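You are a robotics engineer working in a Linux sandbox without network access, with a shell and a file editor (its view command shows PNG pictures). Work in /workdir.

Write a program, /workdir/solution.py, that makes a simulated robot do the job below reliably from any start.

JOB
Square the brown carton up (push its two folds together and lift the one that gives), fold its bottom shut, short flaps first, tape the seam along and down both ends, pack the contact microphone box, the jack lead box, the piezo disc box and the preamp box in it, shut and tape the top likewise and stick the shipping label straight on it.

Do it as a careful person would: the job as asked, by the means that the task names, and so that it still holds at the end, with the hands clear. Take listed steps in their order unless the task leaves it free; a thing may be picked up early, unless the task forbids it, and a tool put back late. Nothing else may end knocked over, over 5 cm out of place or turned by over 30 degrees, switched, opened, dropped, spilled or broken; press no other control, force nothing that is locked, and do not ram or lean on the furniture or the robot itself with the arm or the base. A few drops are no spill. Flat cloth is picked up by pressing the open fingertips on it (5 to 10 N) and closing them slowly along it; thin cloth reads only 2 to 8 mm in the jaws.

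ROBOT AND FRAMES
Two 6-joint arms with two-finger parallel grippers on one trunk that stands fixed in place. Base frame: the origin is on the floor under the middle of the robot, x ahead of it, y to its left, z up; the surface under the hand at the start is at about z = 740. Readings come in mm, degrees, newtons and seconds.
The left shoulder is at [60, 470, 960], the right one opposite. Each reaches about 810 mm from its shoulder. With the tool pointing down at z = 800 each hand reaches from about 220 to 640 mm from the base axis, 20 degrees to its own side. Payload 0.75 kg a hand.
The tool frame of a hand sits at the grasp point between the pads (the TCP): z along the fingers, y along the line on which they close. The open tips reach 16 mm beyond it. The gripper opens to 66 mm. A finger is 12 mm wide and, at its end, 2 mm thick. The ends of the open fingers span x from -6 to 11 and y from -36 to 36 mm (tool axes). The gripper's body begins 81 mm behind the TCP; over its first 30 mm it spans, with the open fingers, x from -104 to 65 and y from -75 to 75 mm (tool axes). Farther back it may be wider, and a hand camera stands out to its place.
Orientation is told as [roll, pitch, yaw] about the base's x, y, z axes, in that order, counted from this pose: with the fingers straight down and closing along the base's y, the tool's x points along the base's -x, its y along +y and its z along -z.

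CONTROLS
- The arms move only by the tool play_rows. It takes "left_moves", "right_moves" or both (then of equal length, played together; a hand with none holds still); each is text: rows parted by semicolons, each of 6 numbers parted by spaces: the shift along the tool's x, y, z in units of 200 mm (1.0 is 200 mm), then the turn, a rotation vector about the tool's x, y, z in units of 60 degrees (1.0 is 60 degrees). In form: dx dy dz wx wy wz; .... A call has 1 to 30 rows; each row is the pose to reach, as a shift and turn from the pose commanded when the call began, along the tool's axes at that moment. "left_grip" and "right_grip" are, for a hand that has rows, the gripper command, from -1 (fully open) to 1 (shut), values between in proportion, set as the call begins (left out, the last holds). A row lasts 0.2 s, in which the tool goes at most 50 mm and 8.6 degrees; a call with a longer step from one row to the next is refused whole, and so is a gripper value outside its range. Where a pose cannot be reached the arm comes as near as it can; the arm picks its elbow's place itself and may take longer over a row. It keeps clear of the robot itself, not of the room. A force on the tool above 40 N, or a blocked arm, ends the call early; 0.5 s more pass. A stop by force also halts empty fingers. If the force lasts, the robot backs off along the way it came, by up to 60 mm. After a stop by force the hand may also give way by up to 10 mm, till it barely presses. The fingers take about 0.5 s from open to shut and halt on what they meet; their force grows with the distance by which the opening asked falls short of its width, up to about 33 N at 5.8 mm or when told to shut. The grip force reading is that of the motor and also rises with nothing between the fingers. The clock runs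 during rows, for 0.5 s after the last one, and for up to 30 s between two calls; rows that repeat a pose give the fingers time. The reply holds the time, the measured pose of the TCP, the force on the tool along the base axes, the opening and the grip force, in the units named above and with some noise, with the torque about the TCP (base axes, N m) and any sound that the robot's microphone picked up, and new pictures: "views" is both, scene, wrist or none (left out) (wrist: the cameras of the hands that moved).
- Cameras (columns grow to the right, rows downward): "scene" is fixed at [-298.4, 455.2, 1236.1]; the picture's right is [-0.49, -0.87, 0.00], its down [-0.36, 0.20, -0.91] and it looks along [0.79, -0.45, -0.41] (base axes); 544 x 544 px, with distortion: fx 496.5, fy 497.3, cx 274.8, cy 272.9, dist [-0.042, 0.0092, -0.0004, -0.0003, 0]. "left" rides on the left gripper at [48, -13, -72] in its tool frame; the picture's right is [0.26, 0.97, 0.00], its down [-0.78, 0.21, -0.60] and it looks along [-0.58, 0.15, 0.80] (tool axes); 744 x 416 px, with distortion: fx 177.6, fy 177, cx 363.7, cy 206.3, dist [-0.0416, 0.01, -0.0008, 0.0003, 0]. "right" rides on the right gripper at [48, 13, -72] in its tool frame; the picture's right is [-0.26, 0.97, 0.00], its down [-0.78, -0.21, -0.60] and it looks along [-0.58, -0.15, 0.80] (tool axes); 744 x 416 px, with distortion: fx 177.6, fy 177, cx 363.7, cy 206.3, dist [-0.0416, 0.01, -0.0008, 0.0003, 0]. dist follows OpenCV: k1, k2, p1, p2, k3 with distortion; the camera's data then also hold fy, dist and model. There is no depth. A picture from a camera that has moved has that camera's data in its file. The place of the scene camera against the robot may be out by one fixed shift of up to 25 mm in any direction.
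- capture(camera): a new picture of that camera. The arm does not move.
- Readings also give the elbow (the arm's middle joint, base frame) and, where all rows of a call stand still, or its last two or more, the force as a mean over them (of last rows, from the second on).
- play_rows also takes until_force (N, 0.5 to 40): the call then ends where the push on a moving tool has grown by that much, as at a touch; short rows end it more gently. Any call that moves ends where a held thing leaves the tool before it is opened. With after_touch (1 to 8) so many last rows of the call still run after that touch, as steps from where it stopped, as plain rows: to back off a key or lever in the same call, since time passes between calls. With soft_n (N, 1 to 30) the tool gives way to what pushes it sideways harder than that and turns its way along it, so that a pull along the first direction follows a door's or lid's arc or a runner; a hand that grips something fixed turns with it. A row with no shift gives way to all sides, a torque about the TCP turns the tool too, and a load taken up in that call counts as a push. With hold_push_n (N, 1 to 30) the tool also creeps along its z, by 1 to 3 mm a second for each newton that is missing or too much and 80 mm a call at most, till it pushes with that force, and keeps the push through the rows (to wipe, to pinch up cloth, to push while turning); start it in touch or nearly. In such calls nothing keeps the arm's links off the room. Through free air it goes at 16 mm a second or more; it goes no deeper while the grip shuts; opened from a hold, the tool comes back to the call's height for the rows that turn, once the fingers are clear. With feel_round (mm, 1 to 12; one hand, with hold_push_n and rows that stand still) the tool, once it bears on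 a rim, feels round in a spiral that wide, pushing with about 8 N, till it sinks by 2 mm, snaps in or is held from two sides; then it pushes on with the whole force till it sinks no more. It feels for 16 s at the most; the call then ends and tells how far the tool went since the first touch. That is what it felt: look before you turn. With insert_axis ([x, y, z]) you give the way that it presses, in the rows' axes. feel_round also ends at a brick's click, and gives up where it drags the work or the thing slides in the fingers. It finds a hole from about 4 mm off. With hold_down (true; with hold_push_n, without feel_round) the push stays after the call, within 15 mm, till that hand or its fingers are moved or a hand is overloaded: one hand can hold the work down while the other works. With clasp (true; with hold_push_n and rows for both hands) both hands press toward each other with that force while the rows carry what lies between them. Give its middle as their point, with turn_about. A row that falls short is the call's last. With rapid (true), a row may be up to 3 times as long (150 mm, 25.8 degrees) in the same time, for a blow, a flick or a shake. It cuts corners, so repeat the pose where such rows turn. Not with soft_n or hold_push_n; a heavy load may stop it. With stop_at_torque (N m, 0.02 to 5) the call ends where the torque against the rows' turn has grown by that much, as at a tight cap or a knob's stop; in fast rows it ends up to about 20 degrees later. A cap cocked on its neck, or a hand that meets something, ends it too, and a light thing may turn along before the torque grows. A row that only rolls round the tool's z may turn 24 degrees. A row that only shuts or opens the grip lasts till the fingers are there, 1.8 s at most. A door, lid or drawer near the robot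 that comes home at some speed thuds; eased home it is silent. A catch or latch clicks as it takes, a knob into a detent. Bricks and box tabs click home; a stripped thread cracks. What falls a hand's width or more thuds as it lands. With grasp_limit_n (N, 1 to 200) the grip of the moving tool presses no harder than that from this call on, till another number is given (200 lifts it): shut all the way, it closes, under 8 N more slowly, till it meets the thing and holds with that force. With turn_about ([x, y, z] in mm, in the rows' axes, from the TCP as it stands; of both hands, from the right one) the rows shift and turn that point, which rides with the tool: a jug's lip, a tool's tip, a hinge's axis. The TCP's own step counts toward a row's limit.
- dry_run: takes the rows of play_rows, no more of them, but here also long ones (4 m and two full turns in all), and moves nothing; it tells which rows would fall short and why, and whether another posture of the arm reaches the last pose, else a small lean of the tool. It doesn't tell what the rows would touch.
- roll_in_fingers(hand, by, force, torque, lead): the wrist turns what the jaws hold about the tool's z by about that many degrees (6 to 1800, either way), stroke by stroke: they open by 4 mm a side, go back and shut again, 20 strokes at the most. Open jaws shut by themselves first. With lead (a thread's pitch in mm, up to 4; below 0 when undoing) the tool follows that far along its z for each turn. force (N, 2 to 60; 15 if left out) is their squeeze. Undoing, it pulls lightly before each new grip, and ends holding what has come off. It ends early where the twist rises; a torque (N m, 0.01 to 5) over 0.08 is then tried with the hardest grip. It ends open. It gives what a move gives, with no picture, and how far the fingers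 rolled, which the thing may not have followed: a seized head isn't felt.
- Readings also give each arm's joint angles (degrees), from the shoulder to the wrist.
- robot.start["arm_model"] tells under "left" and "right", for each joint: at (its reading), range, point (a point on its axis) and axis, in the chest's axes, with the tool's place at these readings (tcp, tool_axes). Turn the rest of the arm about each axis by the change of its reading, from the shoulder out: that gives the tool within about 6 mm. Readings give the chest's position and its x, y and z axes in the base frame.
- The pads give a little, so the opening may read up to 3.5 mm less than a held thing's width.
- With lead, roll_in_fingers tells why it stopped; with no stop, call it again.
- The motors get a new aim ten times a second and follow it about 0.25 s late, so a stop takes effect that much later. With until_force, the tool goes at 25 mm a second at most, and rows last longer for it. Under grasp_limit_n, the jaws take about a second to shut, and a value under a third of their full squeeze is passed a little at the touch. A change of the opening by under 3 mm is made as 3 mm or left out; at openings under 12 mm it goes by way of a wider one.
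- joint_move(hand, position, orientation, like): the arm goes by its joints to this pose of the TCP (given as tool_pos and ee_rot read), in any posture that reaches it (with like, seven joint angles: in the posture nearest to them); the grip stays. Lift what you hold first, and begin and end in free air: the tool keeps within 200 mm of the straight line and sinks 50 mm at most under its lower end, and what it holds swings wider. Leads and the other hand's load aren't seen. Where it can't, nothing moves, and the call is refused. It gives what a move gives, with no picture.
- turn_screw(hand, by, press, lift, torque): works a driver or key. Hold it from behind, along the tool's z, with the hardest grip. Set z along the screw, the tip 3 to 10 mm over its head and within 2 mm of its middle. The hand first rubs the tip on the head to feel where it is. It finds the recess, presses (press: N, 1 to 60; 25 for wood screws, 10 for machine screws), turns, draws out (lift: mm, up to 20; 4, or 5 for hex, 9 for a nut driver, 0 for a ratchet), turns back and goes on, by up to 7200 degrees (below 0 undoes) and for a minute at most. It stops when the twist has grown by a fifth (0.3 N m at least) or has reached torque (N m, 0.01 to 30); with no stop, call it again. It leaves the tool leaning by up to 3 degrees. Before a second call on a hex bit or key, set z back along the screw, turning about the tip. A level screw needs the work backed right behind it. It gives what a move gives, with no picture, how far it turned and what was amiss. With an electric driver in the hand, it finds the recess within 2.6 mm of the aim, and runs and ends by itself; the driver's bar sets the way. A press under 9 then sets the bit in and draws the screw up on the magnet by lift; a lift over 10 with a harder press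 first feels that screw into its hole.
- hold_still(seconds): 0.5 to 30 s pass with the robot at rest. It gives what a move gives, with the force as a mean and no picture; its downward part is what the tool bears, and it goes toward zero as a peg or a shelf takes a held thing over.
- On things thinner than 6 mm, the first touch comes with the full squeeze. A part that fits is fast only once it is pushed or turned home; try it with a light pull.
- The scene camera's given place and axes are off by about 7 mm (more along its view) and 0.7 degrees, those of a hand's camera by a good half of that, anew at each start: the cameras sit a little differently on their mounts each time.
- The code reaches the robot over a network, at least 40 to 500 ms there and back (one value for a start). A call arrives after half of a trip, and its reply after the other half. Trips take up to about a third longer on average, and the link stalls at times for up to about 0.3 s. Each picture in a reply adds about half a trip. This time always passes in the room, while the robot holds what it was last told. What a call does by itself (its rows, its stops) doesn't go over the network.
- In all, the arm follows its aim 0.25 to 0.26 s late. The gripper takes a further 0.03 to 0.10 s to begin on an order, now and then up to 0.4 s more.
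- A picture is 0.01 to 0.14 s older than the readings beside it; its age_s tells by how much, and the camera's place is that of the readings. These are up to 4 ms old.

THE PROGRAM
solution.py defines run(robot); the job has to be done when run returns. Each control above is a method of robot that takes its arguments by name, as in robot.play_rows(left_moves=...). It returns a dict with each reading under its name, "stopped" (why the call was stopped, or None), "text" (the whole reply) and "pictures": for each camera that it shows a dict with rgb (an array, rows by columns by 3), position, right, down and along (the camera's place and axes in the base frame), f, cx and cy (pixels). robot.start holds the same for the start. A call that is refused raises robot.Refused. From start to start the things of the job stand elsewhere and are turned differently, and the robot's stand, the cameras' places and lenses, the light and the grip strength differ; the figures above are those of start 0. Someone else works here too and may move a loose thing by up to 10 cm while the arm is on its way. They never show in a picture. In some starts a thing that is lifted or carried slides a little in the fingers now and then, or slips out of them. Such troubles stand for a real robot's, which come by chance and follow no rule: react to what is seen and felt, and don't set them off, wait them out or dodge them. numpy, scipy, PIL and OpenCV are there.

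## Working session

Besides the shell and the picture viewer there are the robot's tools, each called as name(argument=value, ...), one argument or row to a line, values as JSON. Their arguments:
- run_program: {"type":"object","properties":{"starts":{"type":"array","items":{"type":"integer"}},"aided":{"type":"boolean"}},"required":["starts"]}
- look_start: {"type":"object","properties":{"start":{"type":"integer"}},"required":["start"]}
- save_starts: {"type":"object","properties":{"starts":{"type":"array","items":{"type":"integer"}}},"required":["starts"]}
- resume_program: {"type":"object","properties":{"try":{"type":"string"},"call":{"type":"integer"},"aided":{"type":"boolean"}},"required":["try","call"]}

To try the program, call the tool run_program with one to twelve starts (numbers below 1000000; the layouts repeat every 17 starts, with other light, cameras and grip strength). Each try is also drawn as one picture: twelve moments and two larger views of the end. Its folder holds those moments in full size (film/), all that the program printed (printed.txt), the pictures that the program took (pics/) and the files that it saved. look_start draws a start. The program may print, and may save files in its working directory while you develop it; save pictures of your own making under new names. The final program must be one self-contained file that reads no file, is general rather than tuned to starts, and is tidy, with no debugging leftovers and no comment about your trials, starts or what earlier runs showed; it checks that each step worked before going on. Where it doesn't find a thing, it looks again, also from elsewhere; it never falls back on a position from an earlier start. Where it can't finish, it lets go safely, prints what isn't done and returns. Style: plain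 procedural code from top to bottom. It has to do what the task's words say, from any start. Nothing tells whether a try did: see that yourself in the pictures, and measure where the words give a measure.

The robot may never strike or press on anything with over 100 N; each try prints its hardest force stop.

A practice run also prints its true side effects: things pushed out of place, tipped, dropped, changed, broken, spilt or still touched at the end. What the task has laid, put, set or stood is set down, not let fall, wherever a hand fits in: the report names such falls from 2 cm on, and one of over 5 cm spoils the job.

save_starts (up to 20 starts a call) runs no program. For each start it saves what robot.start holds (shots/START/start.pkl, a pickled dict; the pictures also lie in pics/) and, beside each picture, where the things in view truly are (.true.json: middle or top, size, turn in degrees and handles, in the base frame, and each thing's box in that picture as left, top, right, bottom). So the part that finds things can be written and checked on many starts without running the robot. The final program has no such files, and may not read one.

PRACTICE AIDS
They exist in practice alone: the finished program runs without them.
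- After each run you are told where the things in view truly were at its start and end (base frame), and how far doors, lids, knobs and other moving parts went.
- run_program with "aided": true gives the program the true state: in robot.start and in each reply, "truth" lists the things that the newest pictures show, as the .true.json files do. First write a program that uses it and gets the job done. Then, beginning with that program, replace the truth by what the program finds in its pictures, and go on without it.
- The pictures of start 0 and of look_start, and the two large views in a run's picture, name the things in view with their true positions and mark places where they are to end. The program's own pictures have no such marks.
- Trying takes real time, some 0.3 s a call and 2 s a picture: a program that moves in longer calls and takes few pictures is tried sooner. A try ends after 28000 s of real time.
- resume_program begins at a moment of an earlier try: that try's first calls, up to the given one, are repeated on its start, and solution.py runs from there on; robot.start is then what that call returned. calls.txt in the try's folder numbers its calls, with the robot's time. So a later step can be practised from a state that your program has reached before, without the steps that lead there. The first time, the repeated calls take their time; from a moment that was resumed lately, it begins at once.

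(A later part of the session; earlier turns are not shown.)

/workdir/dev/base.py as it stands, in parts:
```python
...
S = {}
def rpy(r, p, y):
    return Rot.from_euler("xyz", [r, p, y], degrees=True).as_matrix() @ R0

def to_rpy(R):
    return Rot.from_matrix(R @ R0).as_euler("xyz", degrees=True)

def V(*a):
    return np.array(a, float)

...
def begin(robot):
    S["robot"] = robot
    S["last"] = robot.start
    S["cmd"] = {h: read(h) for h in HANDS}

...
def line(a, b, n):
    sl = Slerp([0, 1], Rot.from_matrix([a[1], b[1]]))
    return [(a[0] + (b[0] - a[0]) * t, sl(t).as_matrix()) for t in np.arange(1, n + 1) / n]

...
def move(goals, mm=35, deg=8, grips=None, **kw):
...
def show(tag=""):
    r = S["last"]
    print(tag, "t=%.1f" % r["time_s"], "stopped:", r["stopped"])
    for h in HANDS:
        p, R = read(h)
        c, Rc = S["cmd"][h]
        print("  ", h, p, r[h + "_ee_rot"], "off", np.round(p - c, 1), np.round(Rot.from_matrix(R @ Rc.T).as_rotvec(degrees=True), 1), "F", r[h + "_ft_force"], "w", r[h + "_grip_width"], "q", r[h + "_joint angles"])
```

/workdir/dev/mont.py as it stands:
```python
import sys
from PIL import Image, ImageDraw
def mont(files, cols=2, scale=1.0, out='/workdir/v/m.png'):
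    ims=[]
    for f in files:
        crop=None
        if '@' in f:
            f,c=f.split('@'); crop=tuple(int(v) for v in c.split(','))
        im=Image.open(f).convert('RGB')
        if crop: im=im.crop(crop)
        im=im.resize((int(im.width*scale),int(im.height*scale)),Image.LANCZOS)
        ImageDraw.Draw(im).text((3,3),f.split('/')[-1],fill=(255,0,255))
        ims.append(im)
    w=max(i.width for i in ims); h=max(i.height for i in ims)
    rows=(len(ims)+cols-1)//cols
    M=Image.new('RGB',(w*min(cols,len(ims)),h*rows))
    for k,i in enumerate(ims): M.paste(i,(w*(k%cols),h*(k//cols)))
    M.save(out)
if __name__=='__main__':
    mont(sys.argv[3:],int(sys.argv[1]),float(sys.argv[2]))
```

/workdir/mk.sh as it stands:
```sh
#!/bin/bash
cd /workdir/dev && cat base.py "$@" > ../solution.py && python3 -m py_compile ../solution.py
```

View /workdir/v/m.png

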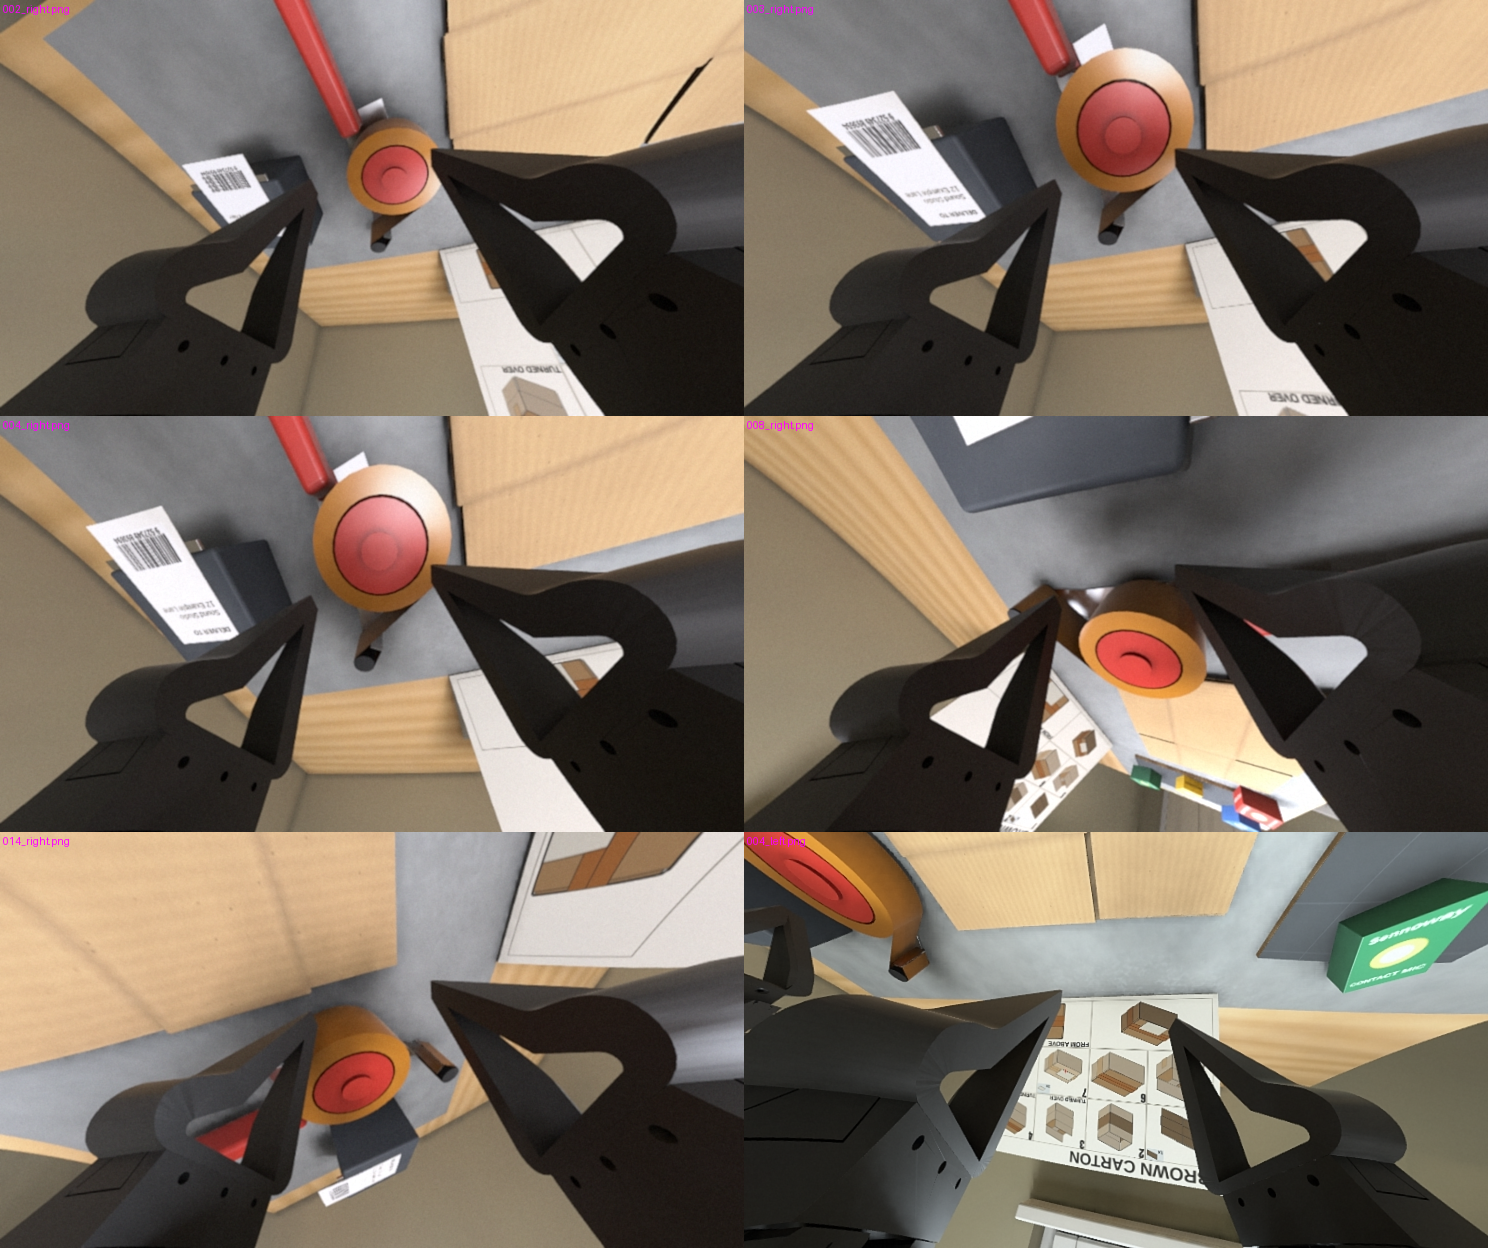

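```bash
cd /workdir && cat > dev/kin.py <<'EOF'

SHOULDER = {"left": V(60, 470, 960), "right": V(60, -470, 960)}
UPPER, FORE, HAND, BEND = 305.9, 300.0, 199.8, np.radians(11.31)

def ik(h, p, R):
    """Waist, shoulder, elbow, forearm roll, wrist pitch, wrist roll in degrees (left-arm signs mirrored), or None."""
    w = p - HAND * R[:, 2] - SHOULDER[h]
    d = np.linalg.norm(w)
    c = (d * d - UPPER ** 2 - FORE ** 2) / (2 * UPPER * FORE)
    if abs(c) > 1:
        return None
    yaw = np.arctan2(w[1], w[0])
    e = np.arccos(c)
    a = np.arctan2(np.hypot(w[0], w[1]), w[2]) - np.arctan2(FORE * np.sin(e), UPPER + FORE * np.cos(e))
    M = Rot.from_euler("ZY", [yaw, a + e]).as_matrix().T @ R
    q5, q6, q7 = Rot.from_matrix(M).as_euler("ZYZ")
    s = 1.0 if h == "right" else -1.0
    return np.degrees([s * yaw, a - BEND, e + BEND, s * q5, q6, s * q7])

def elbow_wrist(h, p, R):
    q = np.radians(ik(h, p, R))
    yaw = q[0] * (1.0 if h == "right" else -1.0)
    a = q[1] + BEND
    return SHOULDER[h] + UPPER * V(np.sin(a) * np.cos(yaw), np.sin(a) * np.sin(yaw), np.cos(a)), p - HAND * R[:, 2]
EOF
cat dev/base.py dev/kin.py > dev/lib.py; cd dev; python3 -c "
from lib import *
for h,p,r,q in [('left',[559.7,102.0,950.1],[-0.1,-19.5,-19.6],[38.3, 46.1, 0.0, 41.3, -6.3, 74.2, 19.4]),('right',[491.3,-339.4,890.6],[-21.3,-0.6,89.7],[19.7, 13.5, 0.0, 108.9, -10.8, 37.8, -62.5]),('right',[541.8,-168.9,822.2],[21.4,-3.1,-81.1],[36.3, 40.8, 0.0, 77.1, -17.3, 45.4, 127.1]),('left',[274.,347.3,1020.3],[-5.0,-8.5,9.9],[31.2, -27.3, 0.0, 124.3, -1.8, 73.3, 41.1])]:
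    print(ik(h,V(*p),rpy(*r)).round(1),q, elbow_wrist(h,V(*p),rpy(*r)))
"
```

```text
[38.3 45.9 41.6 -6.3 74.  19.5] [38.3, 46.1, 0.0, 41.3, -6.3, 74.2, 19.4] (array([ 261.81995294,  310.52573037, 1125.56410819]), array([ 496.98691837,  124.70128878, 1138.43948306]))
[ 19.8  13.4 109.  -10.9  37.7 -62.3] [19.7, 13.5, 0.0, 108.9, -10.8, 37.8, -62.5] (array([ 180.54193077, -426.64054243, 1237.78482746]), array([ 418.71319234, -340.9693022 , 1076.74170044]))
[ 36.3  40.7  77.1 -17.3  45.5 127.2] [36.3, 40.8, 0.0, 77.1, -17.3, 45.4, 127.1] (array([ 254.42711939, -327.22981895, 1148.12118607]), array([ 468.21898513, -170.23987087, 1007.95273618]))
[ 31.3 -27.4 124.4  -1.9  73.3  41.2] [31.2, -27.3, 0.0, 124.3, -1.8, 73.3, 41.1] (array([ -12.42296766,  514.00650851, 1253.92711846]), array([ 242.02421703,  359.39627144, 1217.15342141]))
```

```bash
cd /workdir && cat >> dev/kin.py <<'EOF'

LIMITS = np.array([[-170, 170], [-100, 68], [17, 174], [-172, 172], [-102, 122], [-172, 172]])

def reachable(h, p, R):
    q = ik(h, p, R)
    return q is not None and bool(np.all(q > LIMITS[:, 0]) and np.all(q < LIMITS[:, 1]))

def frame(z, x_hint):
    z = np.asarray(z, float) / np.linalg.norm(z)
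    x = np.asarray(x_hint, float) - z * np.dot(x_hint, z)
    x /= np.linalg.norm(x)
    return np.column_stack([x, np.cross(z, x), z])

def go(goals, **kw):
    for h, g in goals.items():
        for p, R in line(S["cmd"][h], g, 8):
            if not reachable(h, p, R):
                print("UNREACHABLE", h, p, to_rpy(R), ik(h, p, R))
                raise SystemExit
    rep = move(goals, **kw)
    extra = [l for l in rep["text"].split("\n") if not l.startswith(("left_", "right_", "time_s", "chest", "left joints", "right joints"))]
    if extra or rep["stopped"]:
        print("NOTE", rep["stopped"], extra)
    return rep
EOF
cat dev/base.py dev/kin.py > dev/lib.py; sed -i 's/cat base.py/cat base.py kin.py/' mk.sh
cat > dev/e2.py <<'EOF'
def run(robot):
    begin(robot)
    go({"right": (V(560,-250,900), rpy(0,-20,0)), "left": (V(450,150,950), rpy(0,-30,-20))})
    go({"right": (V(690,-245,860), rpy(0,-40,0)), "left": (V(640,60,900), rpy(0,-55,-15))}, views="wrist"); show()
    go({"right": (V(700,-240,815), rpy(0,-40,0)), "left": (V(700,50,900), rpy(0,-70,-15))}, views="wrist"); show()
    go({"right": (V(710,-235,790), rpy(0,-45,0)), "left": (V(720,70,880), rpy(0,-70,-15))}, views="wrist"); show()
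    go({"right": (V(690,-245,860), rpy(0,-40,0)), "left": (V(450,150,950), rpy(0,-30,-20))})
    go({"right": (V(670,-190,860), rpy(0,-40,30))})
    go({"right": (V(680,-170,790), rpy(0,-50,50))}, views="wrist"); show()
    go({"right": (V(670,-190,860), rpy(0,-40,30))})
    go({"right": (V(670,-290,860), rpy(0,-40,0))})
    go({"right": (V(700,-300,780), rpy(0,-50,0))}, views="wrist"); show()
    go({"right": (V(670,-290,860), rpy(0,-40,0))})
    go({"left": (V(450,150,950), rpy(0,-30,-20))}, views="both")
    r = move({"left": (V(750,0,950), rpy(0,-30,-20))})
    print(r["text"])
EOF
./mk.sh e2.py
```

```text
(no output)
```

run_program(
  starts=[2],
)

```text
start 2: the program ran to its end; ended at 6 s after 3 calls; force stops 0; side effects: none; picture: runs/003_start2/film.png
truly, at the start (base frame, mm): contact microphone box middle [626.0, 345.0, 767.0], turned 122.0 degrees; brown carton inside top [432.0, 85.0, 818.0], turned -90.0 degrees; jack lead box middle [378.0, 418.0, 765.0], turned 158.0 degrees; piezo disc box middle [503.0, 290.0, 763.0], turned -22.0 degrees; preamp box middle [370.0, 242.0, 762.0], turned 78.0 degrees; shipping label middle [504.0, -426.0, 815.0], turned -98.0 degrees; brown carton back bottom flap middle [388.0, -65.0, 751.0], turned to 0.0 degrees (shut 90.0, open 0.0); brown carton front bottom flap middle [388.0, 85.0, 742.0], turned to 0.0 degrees (shut 90.0, open 0.0); brown carton left bottom flap middle [392.0, 115.0, 748.0], turned to 0.0 degrees (shut 90.0, open 0.0); order board middle [503.0, 354.0, 744.0], turned -93.0 degrees; brown carton back wall middle [475.0, -65.0, 751.0], turned to 178.0 degrees (shut 90.0, open 0.0); brown carton left wall middle [475.0, 115.0, 748.0], turned to 2.0 degrees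 (shut 90.0, open 0.0); brown carton left top flap middle [557.0, 115.0, 748.0], turned to 0.0 degrees (shut 90.0, open 0.0); brown carton back top flap middle [561.0, -65.0, 751.0], turned to 0.0 degrees (shut 90.0, open 0.0); brown carton front top flap middle [561.0, 85.0, 742.0], turned to 0.0 degrees (shut 90.0, open 0.0); red tape gun middle [498.0, -258.0, 769.0], turned 6.0 degrees
truly, at the end (base frame, mm): contact microphone box middle [626.0, 345.0, 767.0], turned 122.0 degrees; brown carton inside top [432.0, 85.0, 818.0], turned -90.0 degrees; jack lead box middle [378.0, 418.0, 765.0], turned 158.0 degrees; piezo disc box middle [503.0, 290.0, 763.0], turned -22.0 degrees; preamp box middle [370.0, 242.0, 762.0], turned 78.0 degrees; shipping label middle [504.0, -426.0, 815.0], turned -98.0 degrees; carton leaflet middle [822.0, 19.0, 873.0], turned -86.0 degrees; red tape gun middle [498.0, -258.0, 769.0], turned 6.0 degrees; brown carton front top flap middle [561.0, 85.0, 742.0], turned to 0.0 degrees (shut 90.0, open 0.0); brown carton left top flap middle [557.0, 115.0, 748.0], turned to 0.0 degrees (shut 90.0, open 0.0); brown carton back top flap middle [561.0, -65.0, 751.0], turned to 0.0 degrees (shut 90.0, open 0.0); label feeder middle [530.0, -430.0, 777.0], turned -98.0 degrees; brown carton left wall middle [475.0, 115.0, 748.0], turned to 2.0 degrees (shut 90.0, open 0.0); brown carton back wall middle [475.0, -65.0, 751.0], turned to 178.0 degrees (shut 90.0, open 0.0); brown carton left bottom flap middle [392.0, 115.0, 748.0], turned to 0.0 degrees (shut 90.0, open 0.0); brown carton front bottom flap middle [388.0, 85.0, 742.0], turned to 0.0 degrees (shut 90.0, open 0.0)
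truly, parts that move: brown carton back bottom flap turns from 90 (shut) to 0 (open) degrees: 0 at the start, 0 to 0 on the way, 0 at the end; brown carton front bottom flap turns from 90 (shut) to 0 (open) degrees: 0 at the start, 0 to 0 on the way, 0 at the end; brown carton left bottom flap turns from 90 (shut) to 0 (open) degrees: 0 at the start, 0 to 0 on the way, 0 at the end; brown carton back wall turns from 90 (shut) to 0 (open) degrees: 178 at the start, 178 to 178 on the way, 178 at the end; brown carton left wall turns from 90 (shut) to 0 (open) degrees: 2 at the start, 2 to 2 on the way, 2 at the end; brown carton left top flap turns from 90 (shut) to 0 (open) degrees: 0 at the start, 0 to 0 on the way, 0 at the end; brown carton back top flap turns from 90 (shut) to 0 (open) degrees: 0 at the start, 0 to 0 on the way, 0 at the end; brown carton front top flap turns from 90 (shut) to 0 (open) degrees: 0 at the start, 0 to 0 on the way, 0 at the end
 t=5.0 stopped: None
   left [637.5  60.6 898.3] [0.2, -54.4, -14.9] off [-2.5  0.6 -1.7] [0.3 0.5 0.3] F [-8.0, 7.4, 1.9] w 65.9 q [41.2, 51.4, 0.0, 55.3, -46.0, 30.2, 57.8]
   right [ 685.3 -241.8  855.5] [0.5, -38.7, -0.3] off [-4.7  3.2 -4.5] [0.4 1.3 0. ] F [-10.3, -5.0, 1.9] w 65.9 q [24.4, 49.3, 0.0, 60.0, -24.7, 37.1, 39.8]
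 t=6.1 stopped: None
   left [700.2  53.3 897.8] [-0.3, -69.1, -14.3] off [ 0.2  3.3 -2.2] [0.1 0.9 0.4] F [-8.0, 6.2, 5.1] w 65.9 q [38.8, 64.9, 0.0, 37.5, -66.4, 24.7, 73.6]
   right [ 696.  -236.5  810.4] [0.9, -38.9, -0.5] off [-4.   3.5 -4.6] [0.7 1.1 0.1] F [-10.3, -5.3, 2.7] w 65.9 q [24.4, 56.1, 0.0, 55.7, -26.1, 34.5, 41.7]
UNREACHABLE left [717.5  67.5 882.5] [-4.77083202e-15 -7.00000000e+01 -1.50000000e+01] [ 36.62238444  68.00228393  34.68626096 -67.73211144  21.9730231
  73.8966888 ]
```

```bash
cd /workdir/runs/003_start2/pics; ls *.png; python3 ../../../dev/mont.py 2 2 002_right.png@200,0,560,300 003_right.png@200,0,560,300 002_left.png@200,0,560,300 003_left.png@200,0,560,300
```

```text
000_left.png
000_right.png
000_scene.png
002_left.png
002_right.png
004_left.png
004_right.pngTraceback (most recent call last):
  File "/workdir/runs/003_start2/pics/../../../dev/mont.py", line 20, in <module>
    mont(sys.argv[3:],int(sys.argv[1]),float(sys.argv[2]))
    ~~~~^^^^^^^^^^^^^^^^^^^^^^^^^^^^^^^^^^^^^^^^^^^^^^^^^^
  File "/workdir/runs/003_start2/pics/../../../dev/mont.py", line 9, in mont
    im=Image.open(f).convert('RGB')
       ~~~~~~~~~~^^^
    fp = builtins.open(filename, "rb")
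FileNotFoundError: [Errno 2] No such file or directory: '003_right.png'
```

View /workdir/v/m.png

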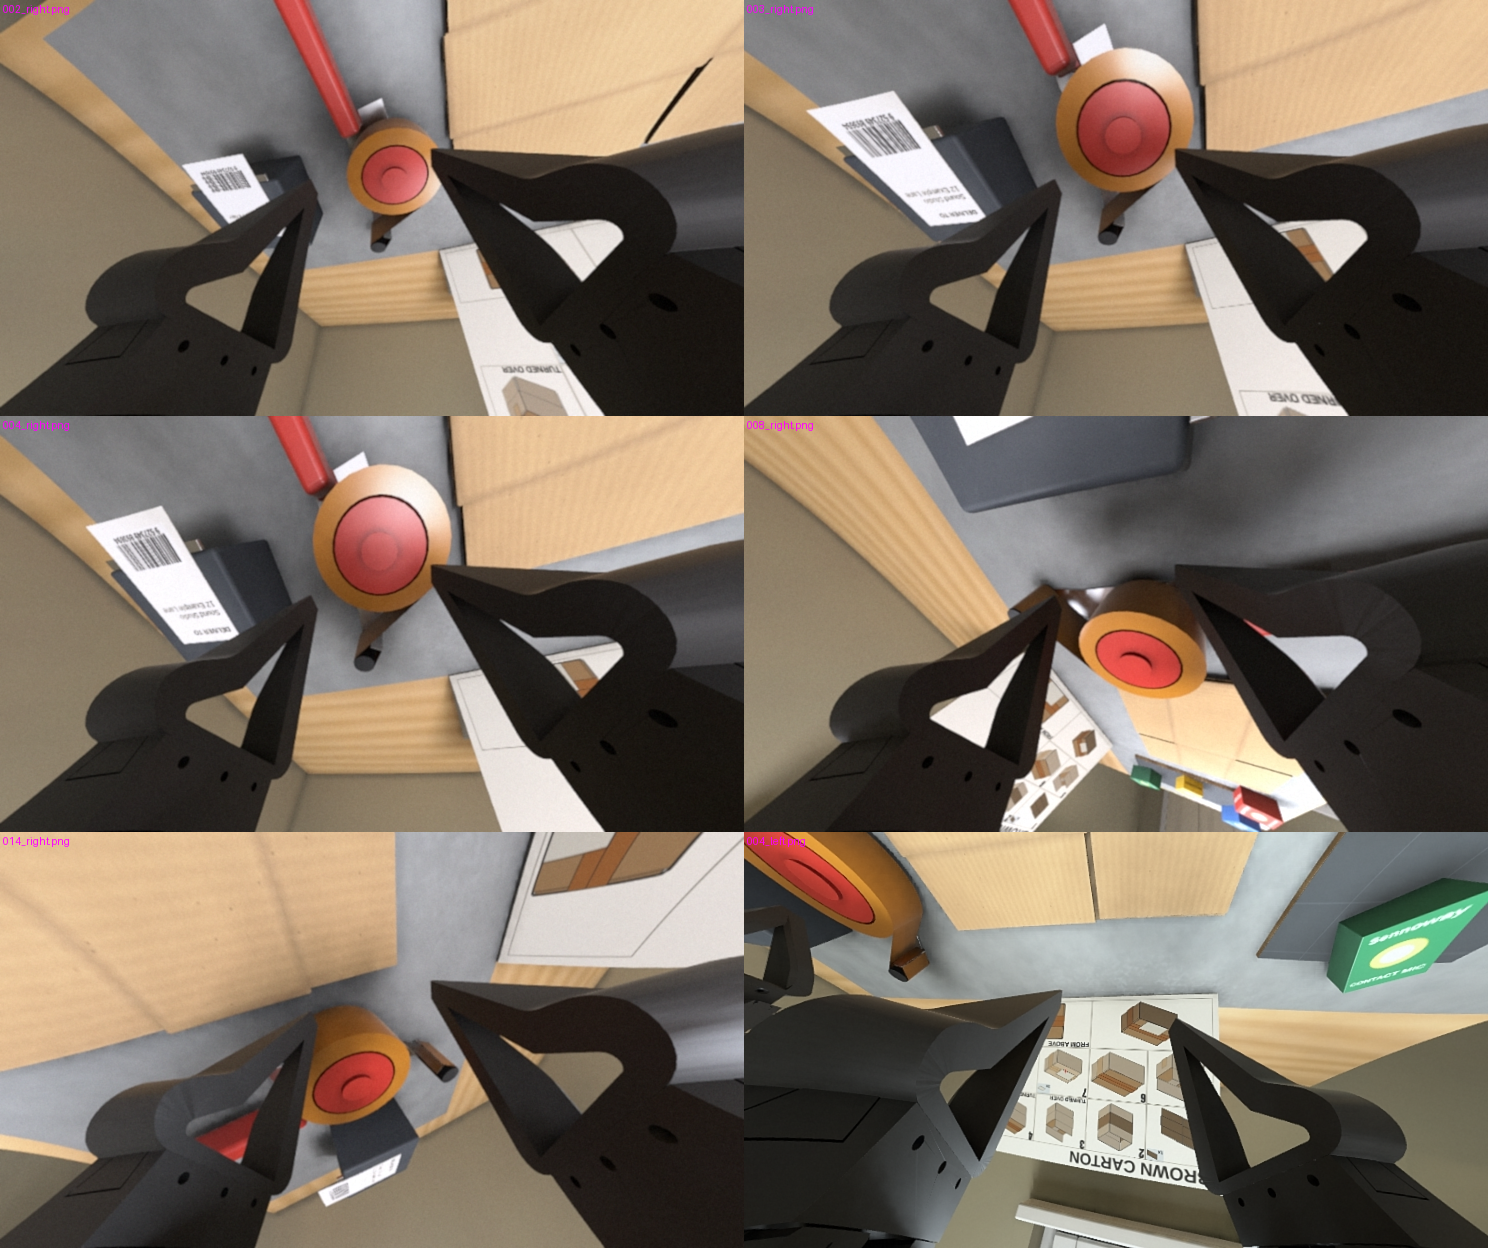

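```bash
cd /workdir/runs/003_start2/pics; python3 ../../../dev/mont.py 2 2 002_right.png@200,0,560,250 004_right.png@200,0,560,250 002_left.png@200,0,560,250 004_left.png@200,0,560,250
```

```text
(no output)
```

View /workdir/v/m.png

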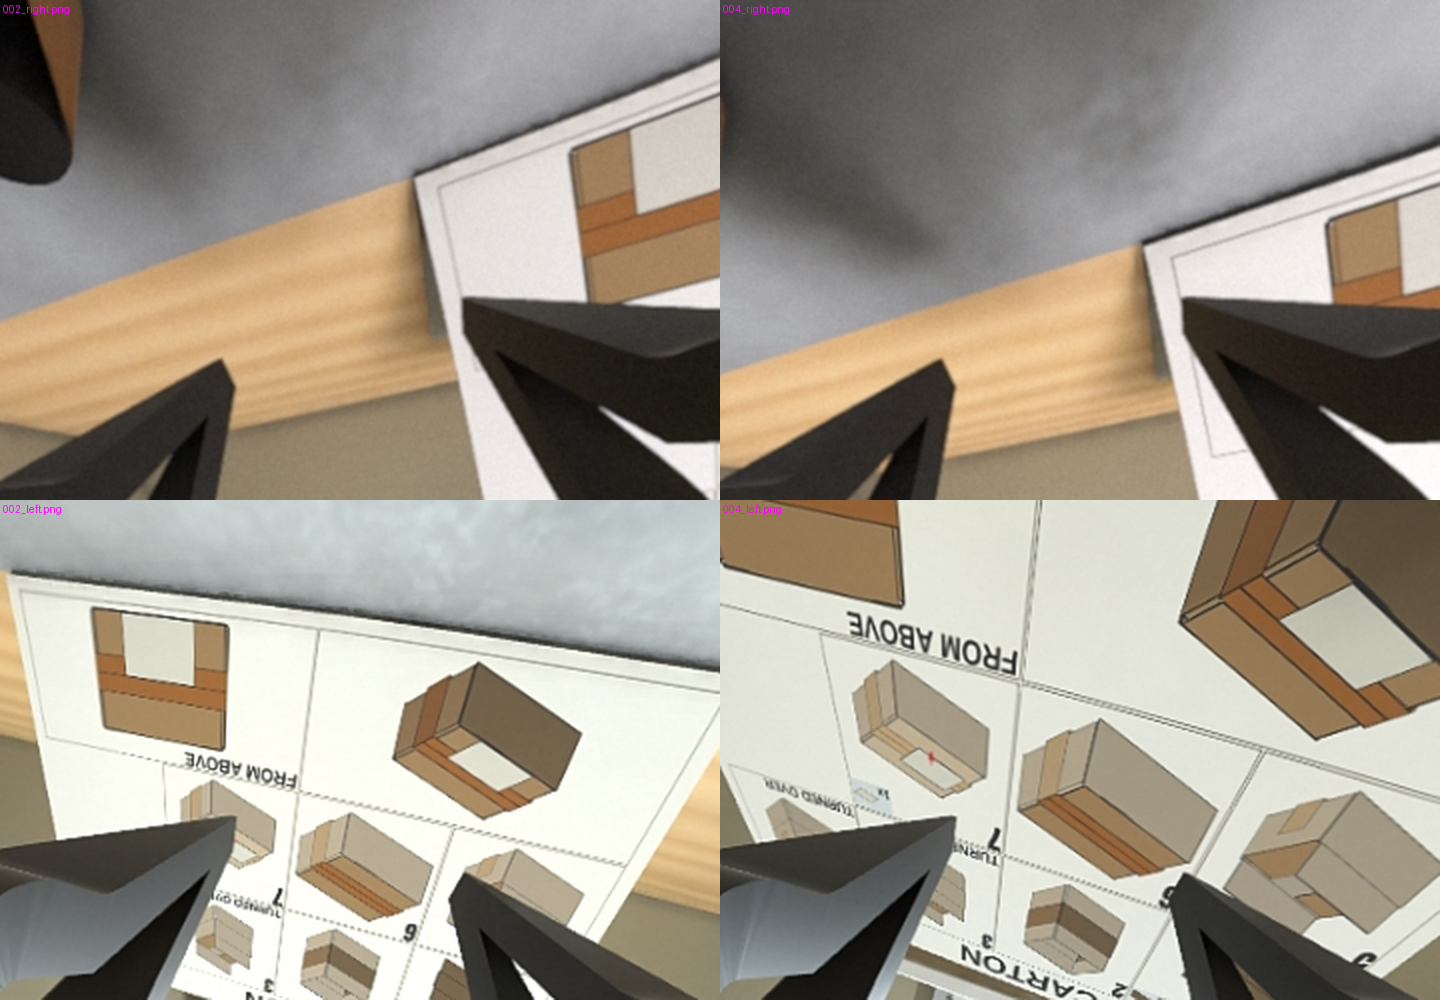

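```bash
cd /workdir && cat > dev/vis.py <<'EOF'
import json, numpy as np, cv2
from PIL import Image
def load(path):
    path=path.replace('.png','')
    c=json.load(open(path+'.json'))
    c={k:(np.array(v,float) if isinstance(v,list) else v) for k,v in c.items()}
    c['rgb']=np.array(Image.open(path+'.png').convert('RGB'))
    return c
def proj(c,P):
    d=np.asarray(P,float)-c['position']
    z=d@c['along']; z=np.where(z>1,z,1e-3)
    x=d@c['right']/z; y=d@c['down']/z
    k1,k2,p1,p2,k3=c['dist']; r2=np.minimum(x*x+y*y,20); f=1+k1*r2+k2*r2*r2
    return np.stack([c['cx']+c['f']*(x*f+2*p1*x*y+p2*(r2+2*x*x)), c['cy']+c['fy']*(y*f+p1*(r2+2*y*y)+2*p2*x*y)],-1)
def ray(c,uv):
    uv=np.asarray(uv,float).reshape(-1,1,2)
    K=np.array([[c['f'],0,c['cx']],[0,c['fy'],c['cy']],[0,0,1]])
    n=cv2.undistortPointsIter(uv,K,c['dist'],None,None,(3,50,1e-8)).reshape(-1,2)
    return n[:,:1]*c['right']+n[:,1:]*c['down']+c['along']
def onz(c,uv,z):
    r=ray(c,uv); return c['position']+r*((z-c['position'][2])/r[:,2])[:,None]
def top(c,z,x0,x1,y0,y1,s=2,grid=50):
    xs=x1-np.arange(int((x1-x0)*s))/s; ys=y1-np.arange(int((y1-y0)*s))/s
    X,Y=np.meshgrid(xs,ys,indexing='ij')
    uv=proj(c,np.stack([X,Y,X*0+z],-1)).astype(np.float32)
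    im=cv2.remap(c['rgb'],uv[...,0],uv[...,1],cv2.INTER_CUBIC)
    if grid:
        for x in range(int(np.ceil(x0/grid))*grid,int(x1),grid):
            r=int((x1-x)*s); im[r:r+1,::4]=(0,255,255); cv2.putText(im,str(x),(2,r-2),0,0.4,(0,255,255),1)
        for y in range(int(np.ceil(y0/grid))*grid,int(y1),grid):
            r=int((y1-y)*s); im[::4,r:r+1]=(0,255,255); cv2.putText(im,str(y),(r+2,12),0,0.4,(0,255,255),1)
    return im
EOF
cd dev; python3 -c "
from vis import *
c=load('../shots/2/pics/000_scene')
Image.fromarray(top(c,740,100,950,-650,650,1.1,100)).save('../v/m.png')
"
```

```text
(no output)
```

View /workdir/v/m.png

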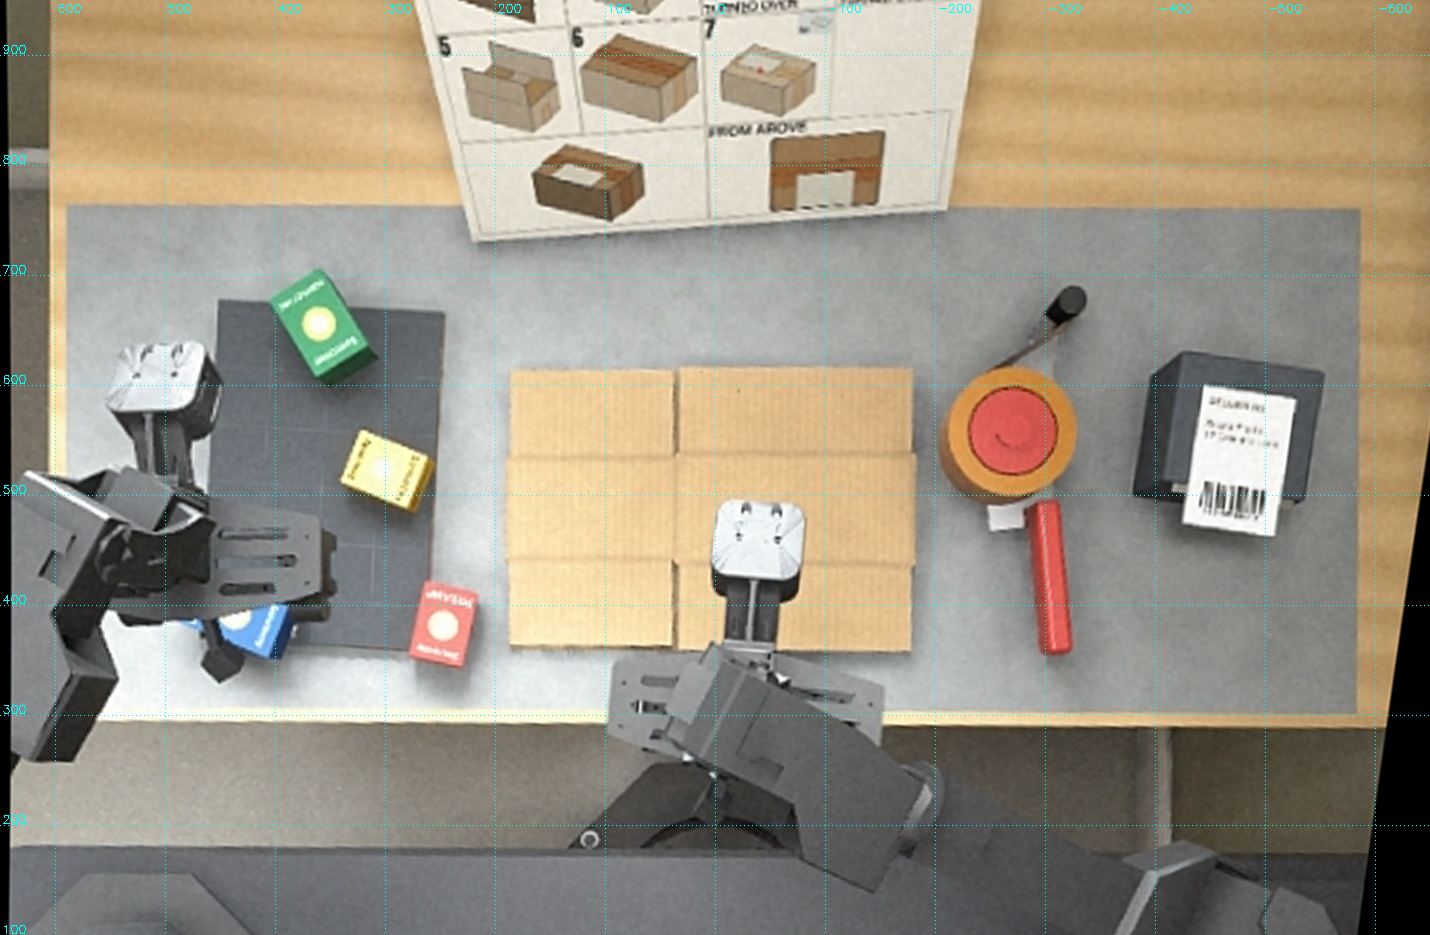

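```bash
cd /workdir && cat > dev/e2.py <<'EOF'
def cam_pose(h, c, R):
    return (c - R @ V(48, 13 if h == "right" else -13, -72), R)
def run(robot):
    begin(robot)
    go({"right": (V(560,-290,900), rpy(0,-20,0))})
    go({"right": cam_pose("right", V(610,-290,880), rpy(0,-20,0))}, views="wrist"); show()
    go({"right": cam_pose("right", V(625,-285,845), rpy(0,-30,0))}, views="wrist"); show()
    go({"right": (V(670,-290,880), rpy(0,-35,0))})
    go({"right": (V(640,-215,880), rpy(0,-35,0))})
    go({"right": cam_pose("right", V(625,-225,825), rpy(0,-35,0))}, views="wrist"); show()
    go({"right": (V(640,-215,900), rpy(0,-35,0))})
    go({"right": (V(670,-345,900), rpy(0,-35,0))})
    go({"right": cam_pose("right", V(625,-335,855), rpy(0,-35,0))}, views="wrist"); show()
    go({"right": (V(600,-345,900), rpy(0,-20,0))})
    r = move({"left": (V(750,0,950), rpy(0,-30,-20))})
    print(r["text"])
EOF
./mk.sh e2.py
```

```text
(no output)
```

run_program(
  starts=[2],
)

```text
start 2: the program ran to its end; ended at 17 s after 11 calls; force stops 0; side effects: none; picture: runs/004_start2/film.png
truly, at the start (base frame, mm): contact microphone box middle [626.0, 345.0, 767.0], turned 122.0 degrees; brown carton inside top [432.0, 85.0, 818.0], turned -90.0 degrees; jack lead box middle [378.0, 418.0, 765.0], turned 158.0 degrees; piezo disc box middle [503.0, 290.0, 763.0], turned -22.0 degrees; preamp box middle [370.0, 242.0, 762.0], turned 78.0 degrees; shipping label middle [504.0, -426.0, 815.0], turned -98.0 degrees; brown carton back bottom flap middle [388.0, -65.0, 751.0], turned to 0.0 degrees (shut 90.0, open 0.0); brown carton front bottom flap middle [388.0, 85.0, 742.0], turned to 0.0 degrees (shut 90.0, open 0.0); brown carton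 left bottom flap middle [392.0, 115.0, 748.0], turned to 0.0 degrees (shut 90.0, open 0.0); order board middle [503.0, 354.0, 744.0], turned -93.0 degrees; brown carton back wall middle [475.0, -65.0, 751.0], turned to 178.0 degrees (shut 90.0, open 0.0); brown carton left wall middle [475.0, 115.0, 748.0], turned to 2.0 degrees (shut 90.0, open 0.0); brown carton left top flap middle [557.0, 115.0, 748.0], turned to 0.0 degrees (shut 90.0, open 0.0); brown carton back top flap middle [561.0, -65.0, 751.0], turned to 0.0 degrees (shut 90.0, open 0.0); brown carton front top flap middle [561.0, 85.0, 742.0], turned to 0.0 degrees (shut 90.0, open 0.0); red tape gun middle [498.0, -258.0, 769.0], turned 6.0 degrees
truly, at the end (base frame, mm): contact microphone box middle [626.0, 345.0, 767.0], turned 122.0 degrees; brown carton inside top [432.0, 85.0, 818.0], turned -90.0 degrees; jack lead box middle [378.0, 418.0, 765.0], turned 158.0 degrees; piezo disc box middle [503.0, 290.0, 763.0], turned -22.0 degrees; preamp box middle [370.0, 242.0, 762.0], turned 78.0 degrees; shipping label middle [504.0, -426.0, 815.0], turned -98.0 degrees; label feeder middle [530.0, -430.0, 777.0], turned -98.0 degrees; red tape gun middle [498.0, -258.0, 769.0], turned 6.0 degrees; brown carton left top flap middle [557.0, 115.0, 748.0], turned to 0.0 degrees (shut 90.0, open 0.0); brown carton front top flap middle [561.0, 85.0, 742.0], turned to 0.0 degrees (shut 90.0, open 0.0); brown carton left wall middle [475.0, 115.0, 748.0], turned to 2.0 degrees (shut 90.0, open 0.0); brown carton right top flap middle [557.0, -95.0, 744.0], turned to -0.0 degrees (shut 90.0, open 0.0); brown carton back top flap middle [561.0, -65.0, 751.0], turned to 0.0 degrees (shut 90.0, open 0.0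); brown carton left bottom flap middle [392.0, 115.0, 748.0], turned to 0.0 degrees (shut 90.0, open 0.0); brown carton front bottom flap middle [388.0, 85.0, 742.0], turned to 0.0 degrees (shut 90.0, open 0.0); carton leaflet middle [822.0, 19.0, 873.0], turned -86.0 degrees
truly, parts that move: brown carton back bottom flap turns from 90 (shut) to 0 (open) degrees: 0 at the start, 0 to 0 on the way, 0 at the end; brown carton front bottom flap turns from 90 (shut) to 0 (open) degrees: 0 at the start, 0 to 0 on the way, 0 at the end; brown carton left bottom flap turns from 90 (shut) to 0 (open) degrees: 0 at the start, 0 to 0 on the way, 0 at the end; brown carton back wall turns from 90 (shut) to 0 (open) degrees: 178 at the start, 178 to 178 on the way, 178 at the end; brown carton left wall turns from 90 (shut) to 0 (open) degrees: 2 at the start, 2 to 2 on the way, 2 at the end; brown carton left top flap turns from 90 (shut) to 0 (open) degrees: 0 at the start, 0 to 0 on the way, 0 at the end; brown carton back top flap turns from 90 (shut) to 0 (open) degrees: 0 at the start, 0 to 0 on the way, 0 at the end; brown carton front top flap turns from 90 (shut) to 0 (open) degrees: 0 at the start, 0 to 0 on the way, 0 at the end
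 t=4.4 stopped: None
   left [ 370.8  291.1 1058.9] [0.3, 0.6, -0.1] off [0.1 0.1 0. ] [-0.1  0.   0. ] F [-0.1, -0.1, 0.5] w 65.9 q [29.9, 0.3, 0.0, 89.9, 0.0, 90.5, 29.8]
   right [ 676.9 -302.5  825.1] [1.0, -19.4, -0.6] off [-2.8  0.5 -3.7] [ 0.9  0.6 -0.3] F [-13.2, -4.4, 1.3] w 65.9 q [16.7, 56.0, 0.0, 46.5, -5.5, 58.8, 19.1]
 t=5.5 stopped: None
   left [ 370.8  291.1 1058.9] [0.3, 0.6, -0.1] off [0.1 0.1 0. ] [-0.1  0.   0. ] F [-0.1, -0.6, 0.7] w 65.9 q [29.9, 0.3, 0.0, 89.9, 0.0, 90.5, 29.8]
   right [ 700.8 -297.4  807.3] [1.4, -29.3, -0.8] off [-1.8  0.6  0.7] [ 1.2  0.7 -0.1] F [3.3, 0.1, 1.7] w 65.9 q [17.3, 56.8, 0.0, 51.3, -10.7, 44.0, 23.6]
 t=9.3 stopped: None
   left [ 370.9  291.1 1058.9] [0.3, 0.6, -0.1] off [0.2 0.1 0. ] [-0.1  0.   0. ] F [0.4, 0.8, 0.1] w 65.9 q [29.9, 0.3, 0.0, 89.9, 0.0, 90.5, 29.8]
   right [ 703.1 -235.6  791.3] [1.0, -34.4, -0.7] off [-2.5  2.4 -2.3] [ 0.8  0.6 -0.1] F [-14.0, -6.2, 2.3] w 65.9 q [23.7, 62.1, 0.0, 45.7, -19.1, 41.5, 34.9]
 t=13.4 stopped: None
   left [ 370.9  291.1 1059. ] [0.3, 0.6, -0.1] off [0.2 0.1 0.1] [-0.1  0.   0. ] F [0.1, 0.2, -0.6] w 65.9 q [29.9, 0.3, 0.0, 89.9, 0.0, 90.5, 29.8]
   right [ 700.  -345.3  819.6] [1.1, -34.0, -0.7] off [-5.6  2.7 -4. ] [ 0.9  1.  -0.1] F [-11.2, -1.6, 2.3] w 65.9 q [13.0, 50.0, 0.0, 63.9, -12.0, 33.3, 21.5]
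time_s: 17.1
left_tool_pos: [571.5, 138.8, 1004.4]
left_ee_rot: [-1.5, -15.8, -9.9]
left_ft_force: [-3.5, 2.7, -0.2]
left_wrist_torque: [-0.13, -0.16, -0.02]
left_grip_width: 65.9
left_gripper_force: 0.0
left_joint angles: [34.6, 54.4, 0.0, 14.0, -5.2, 96.6, 23.1]
left_elbow: [289.0, 312.1, 1086.0]
left hand out of reach, approached as far as the arm can: row 8 (row 8: the arm is stretched; short by 4.0 mm and 0.0 degrees)
right_tool_pos: [596.0, -347.4, 884.0]
right_ee_rot: [0.7, -18.4, -0.4]
right_ft_force: [2.6, 0.1, -3.3]
right_wrist_torque: [-0.03, -0.23, -0.01]
right_grip_width: 65.9
right_gripper_force: 0.1
right_joint angles: [14.3, 31.9, 0.0, 79.6, -5.0, 50.6, 17.1]
right_elbow: [262.0, -417.8, 1183.0]
left joints allow a turn about the tool's z of: [190.0, -150.0]
chest position: [-0.1, -0.2, 960.0]
chest axes: [[1.0, 0.0, 0.0], [0.0, 1.0, 0.0], [0.0, 0.0, 1.0]]
```

```bash
cd /workdir/runs/004_start2/pics; ls *.png; f=($(ls *_right.png | tail -4)); python3 ../../../dev/mont.py 2 1.6 ${f[0]}@150,0,630,250 ${f[1]}@150,0,630,250 ${f[2]}@0,0,480,250 ${f[3]}@264,0,744,250
```

```text
000_left.png
000_right.png
000_scene.png
002_right.png
003_right.png
007_right.png
011_right.png
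```

View /workdir/v/m.png

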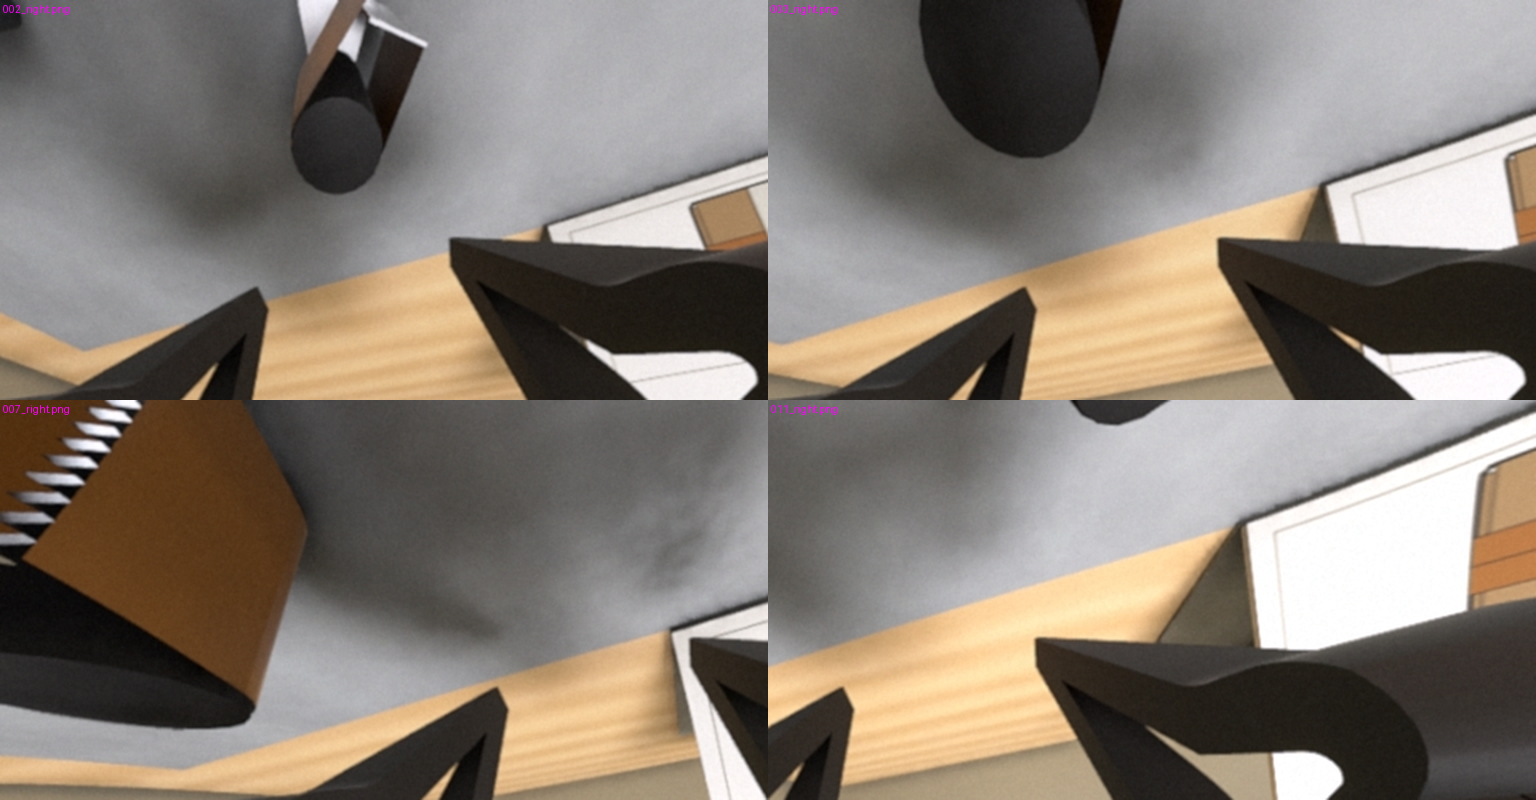

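```bash
cd /workdir/dev; python3 -c "
from vis import *
a=top(load('../runs/004_start2/pics/002_right'),795,570,680,-340,-230,6,10)
b=top(load('../runs/002_start2/pics/004_right'),795,440,680,-340,-190,3,20)
c=top(load('../runs/002_start2/pics/002_right'),787,320,560,-340,-190,3,20)
im=np.zeros((720,660+450*2,3),np.uint8); im[:660,:660]=a; im[:,660:1110]=b; im[:,1110:]=c
Image.fromarray(im).save('../v/m.png')
"
```

```text
(no output)
```

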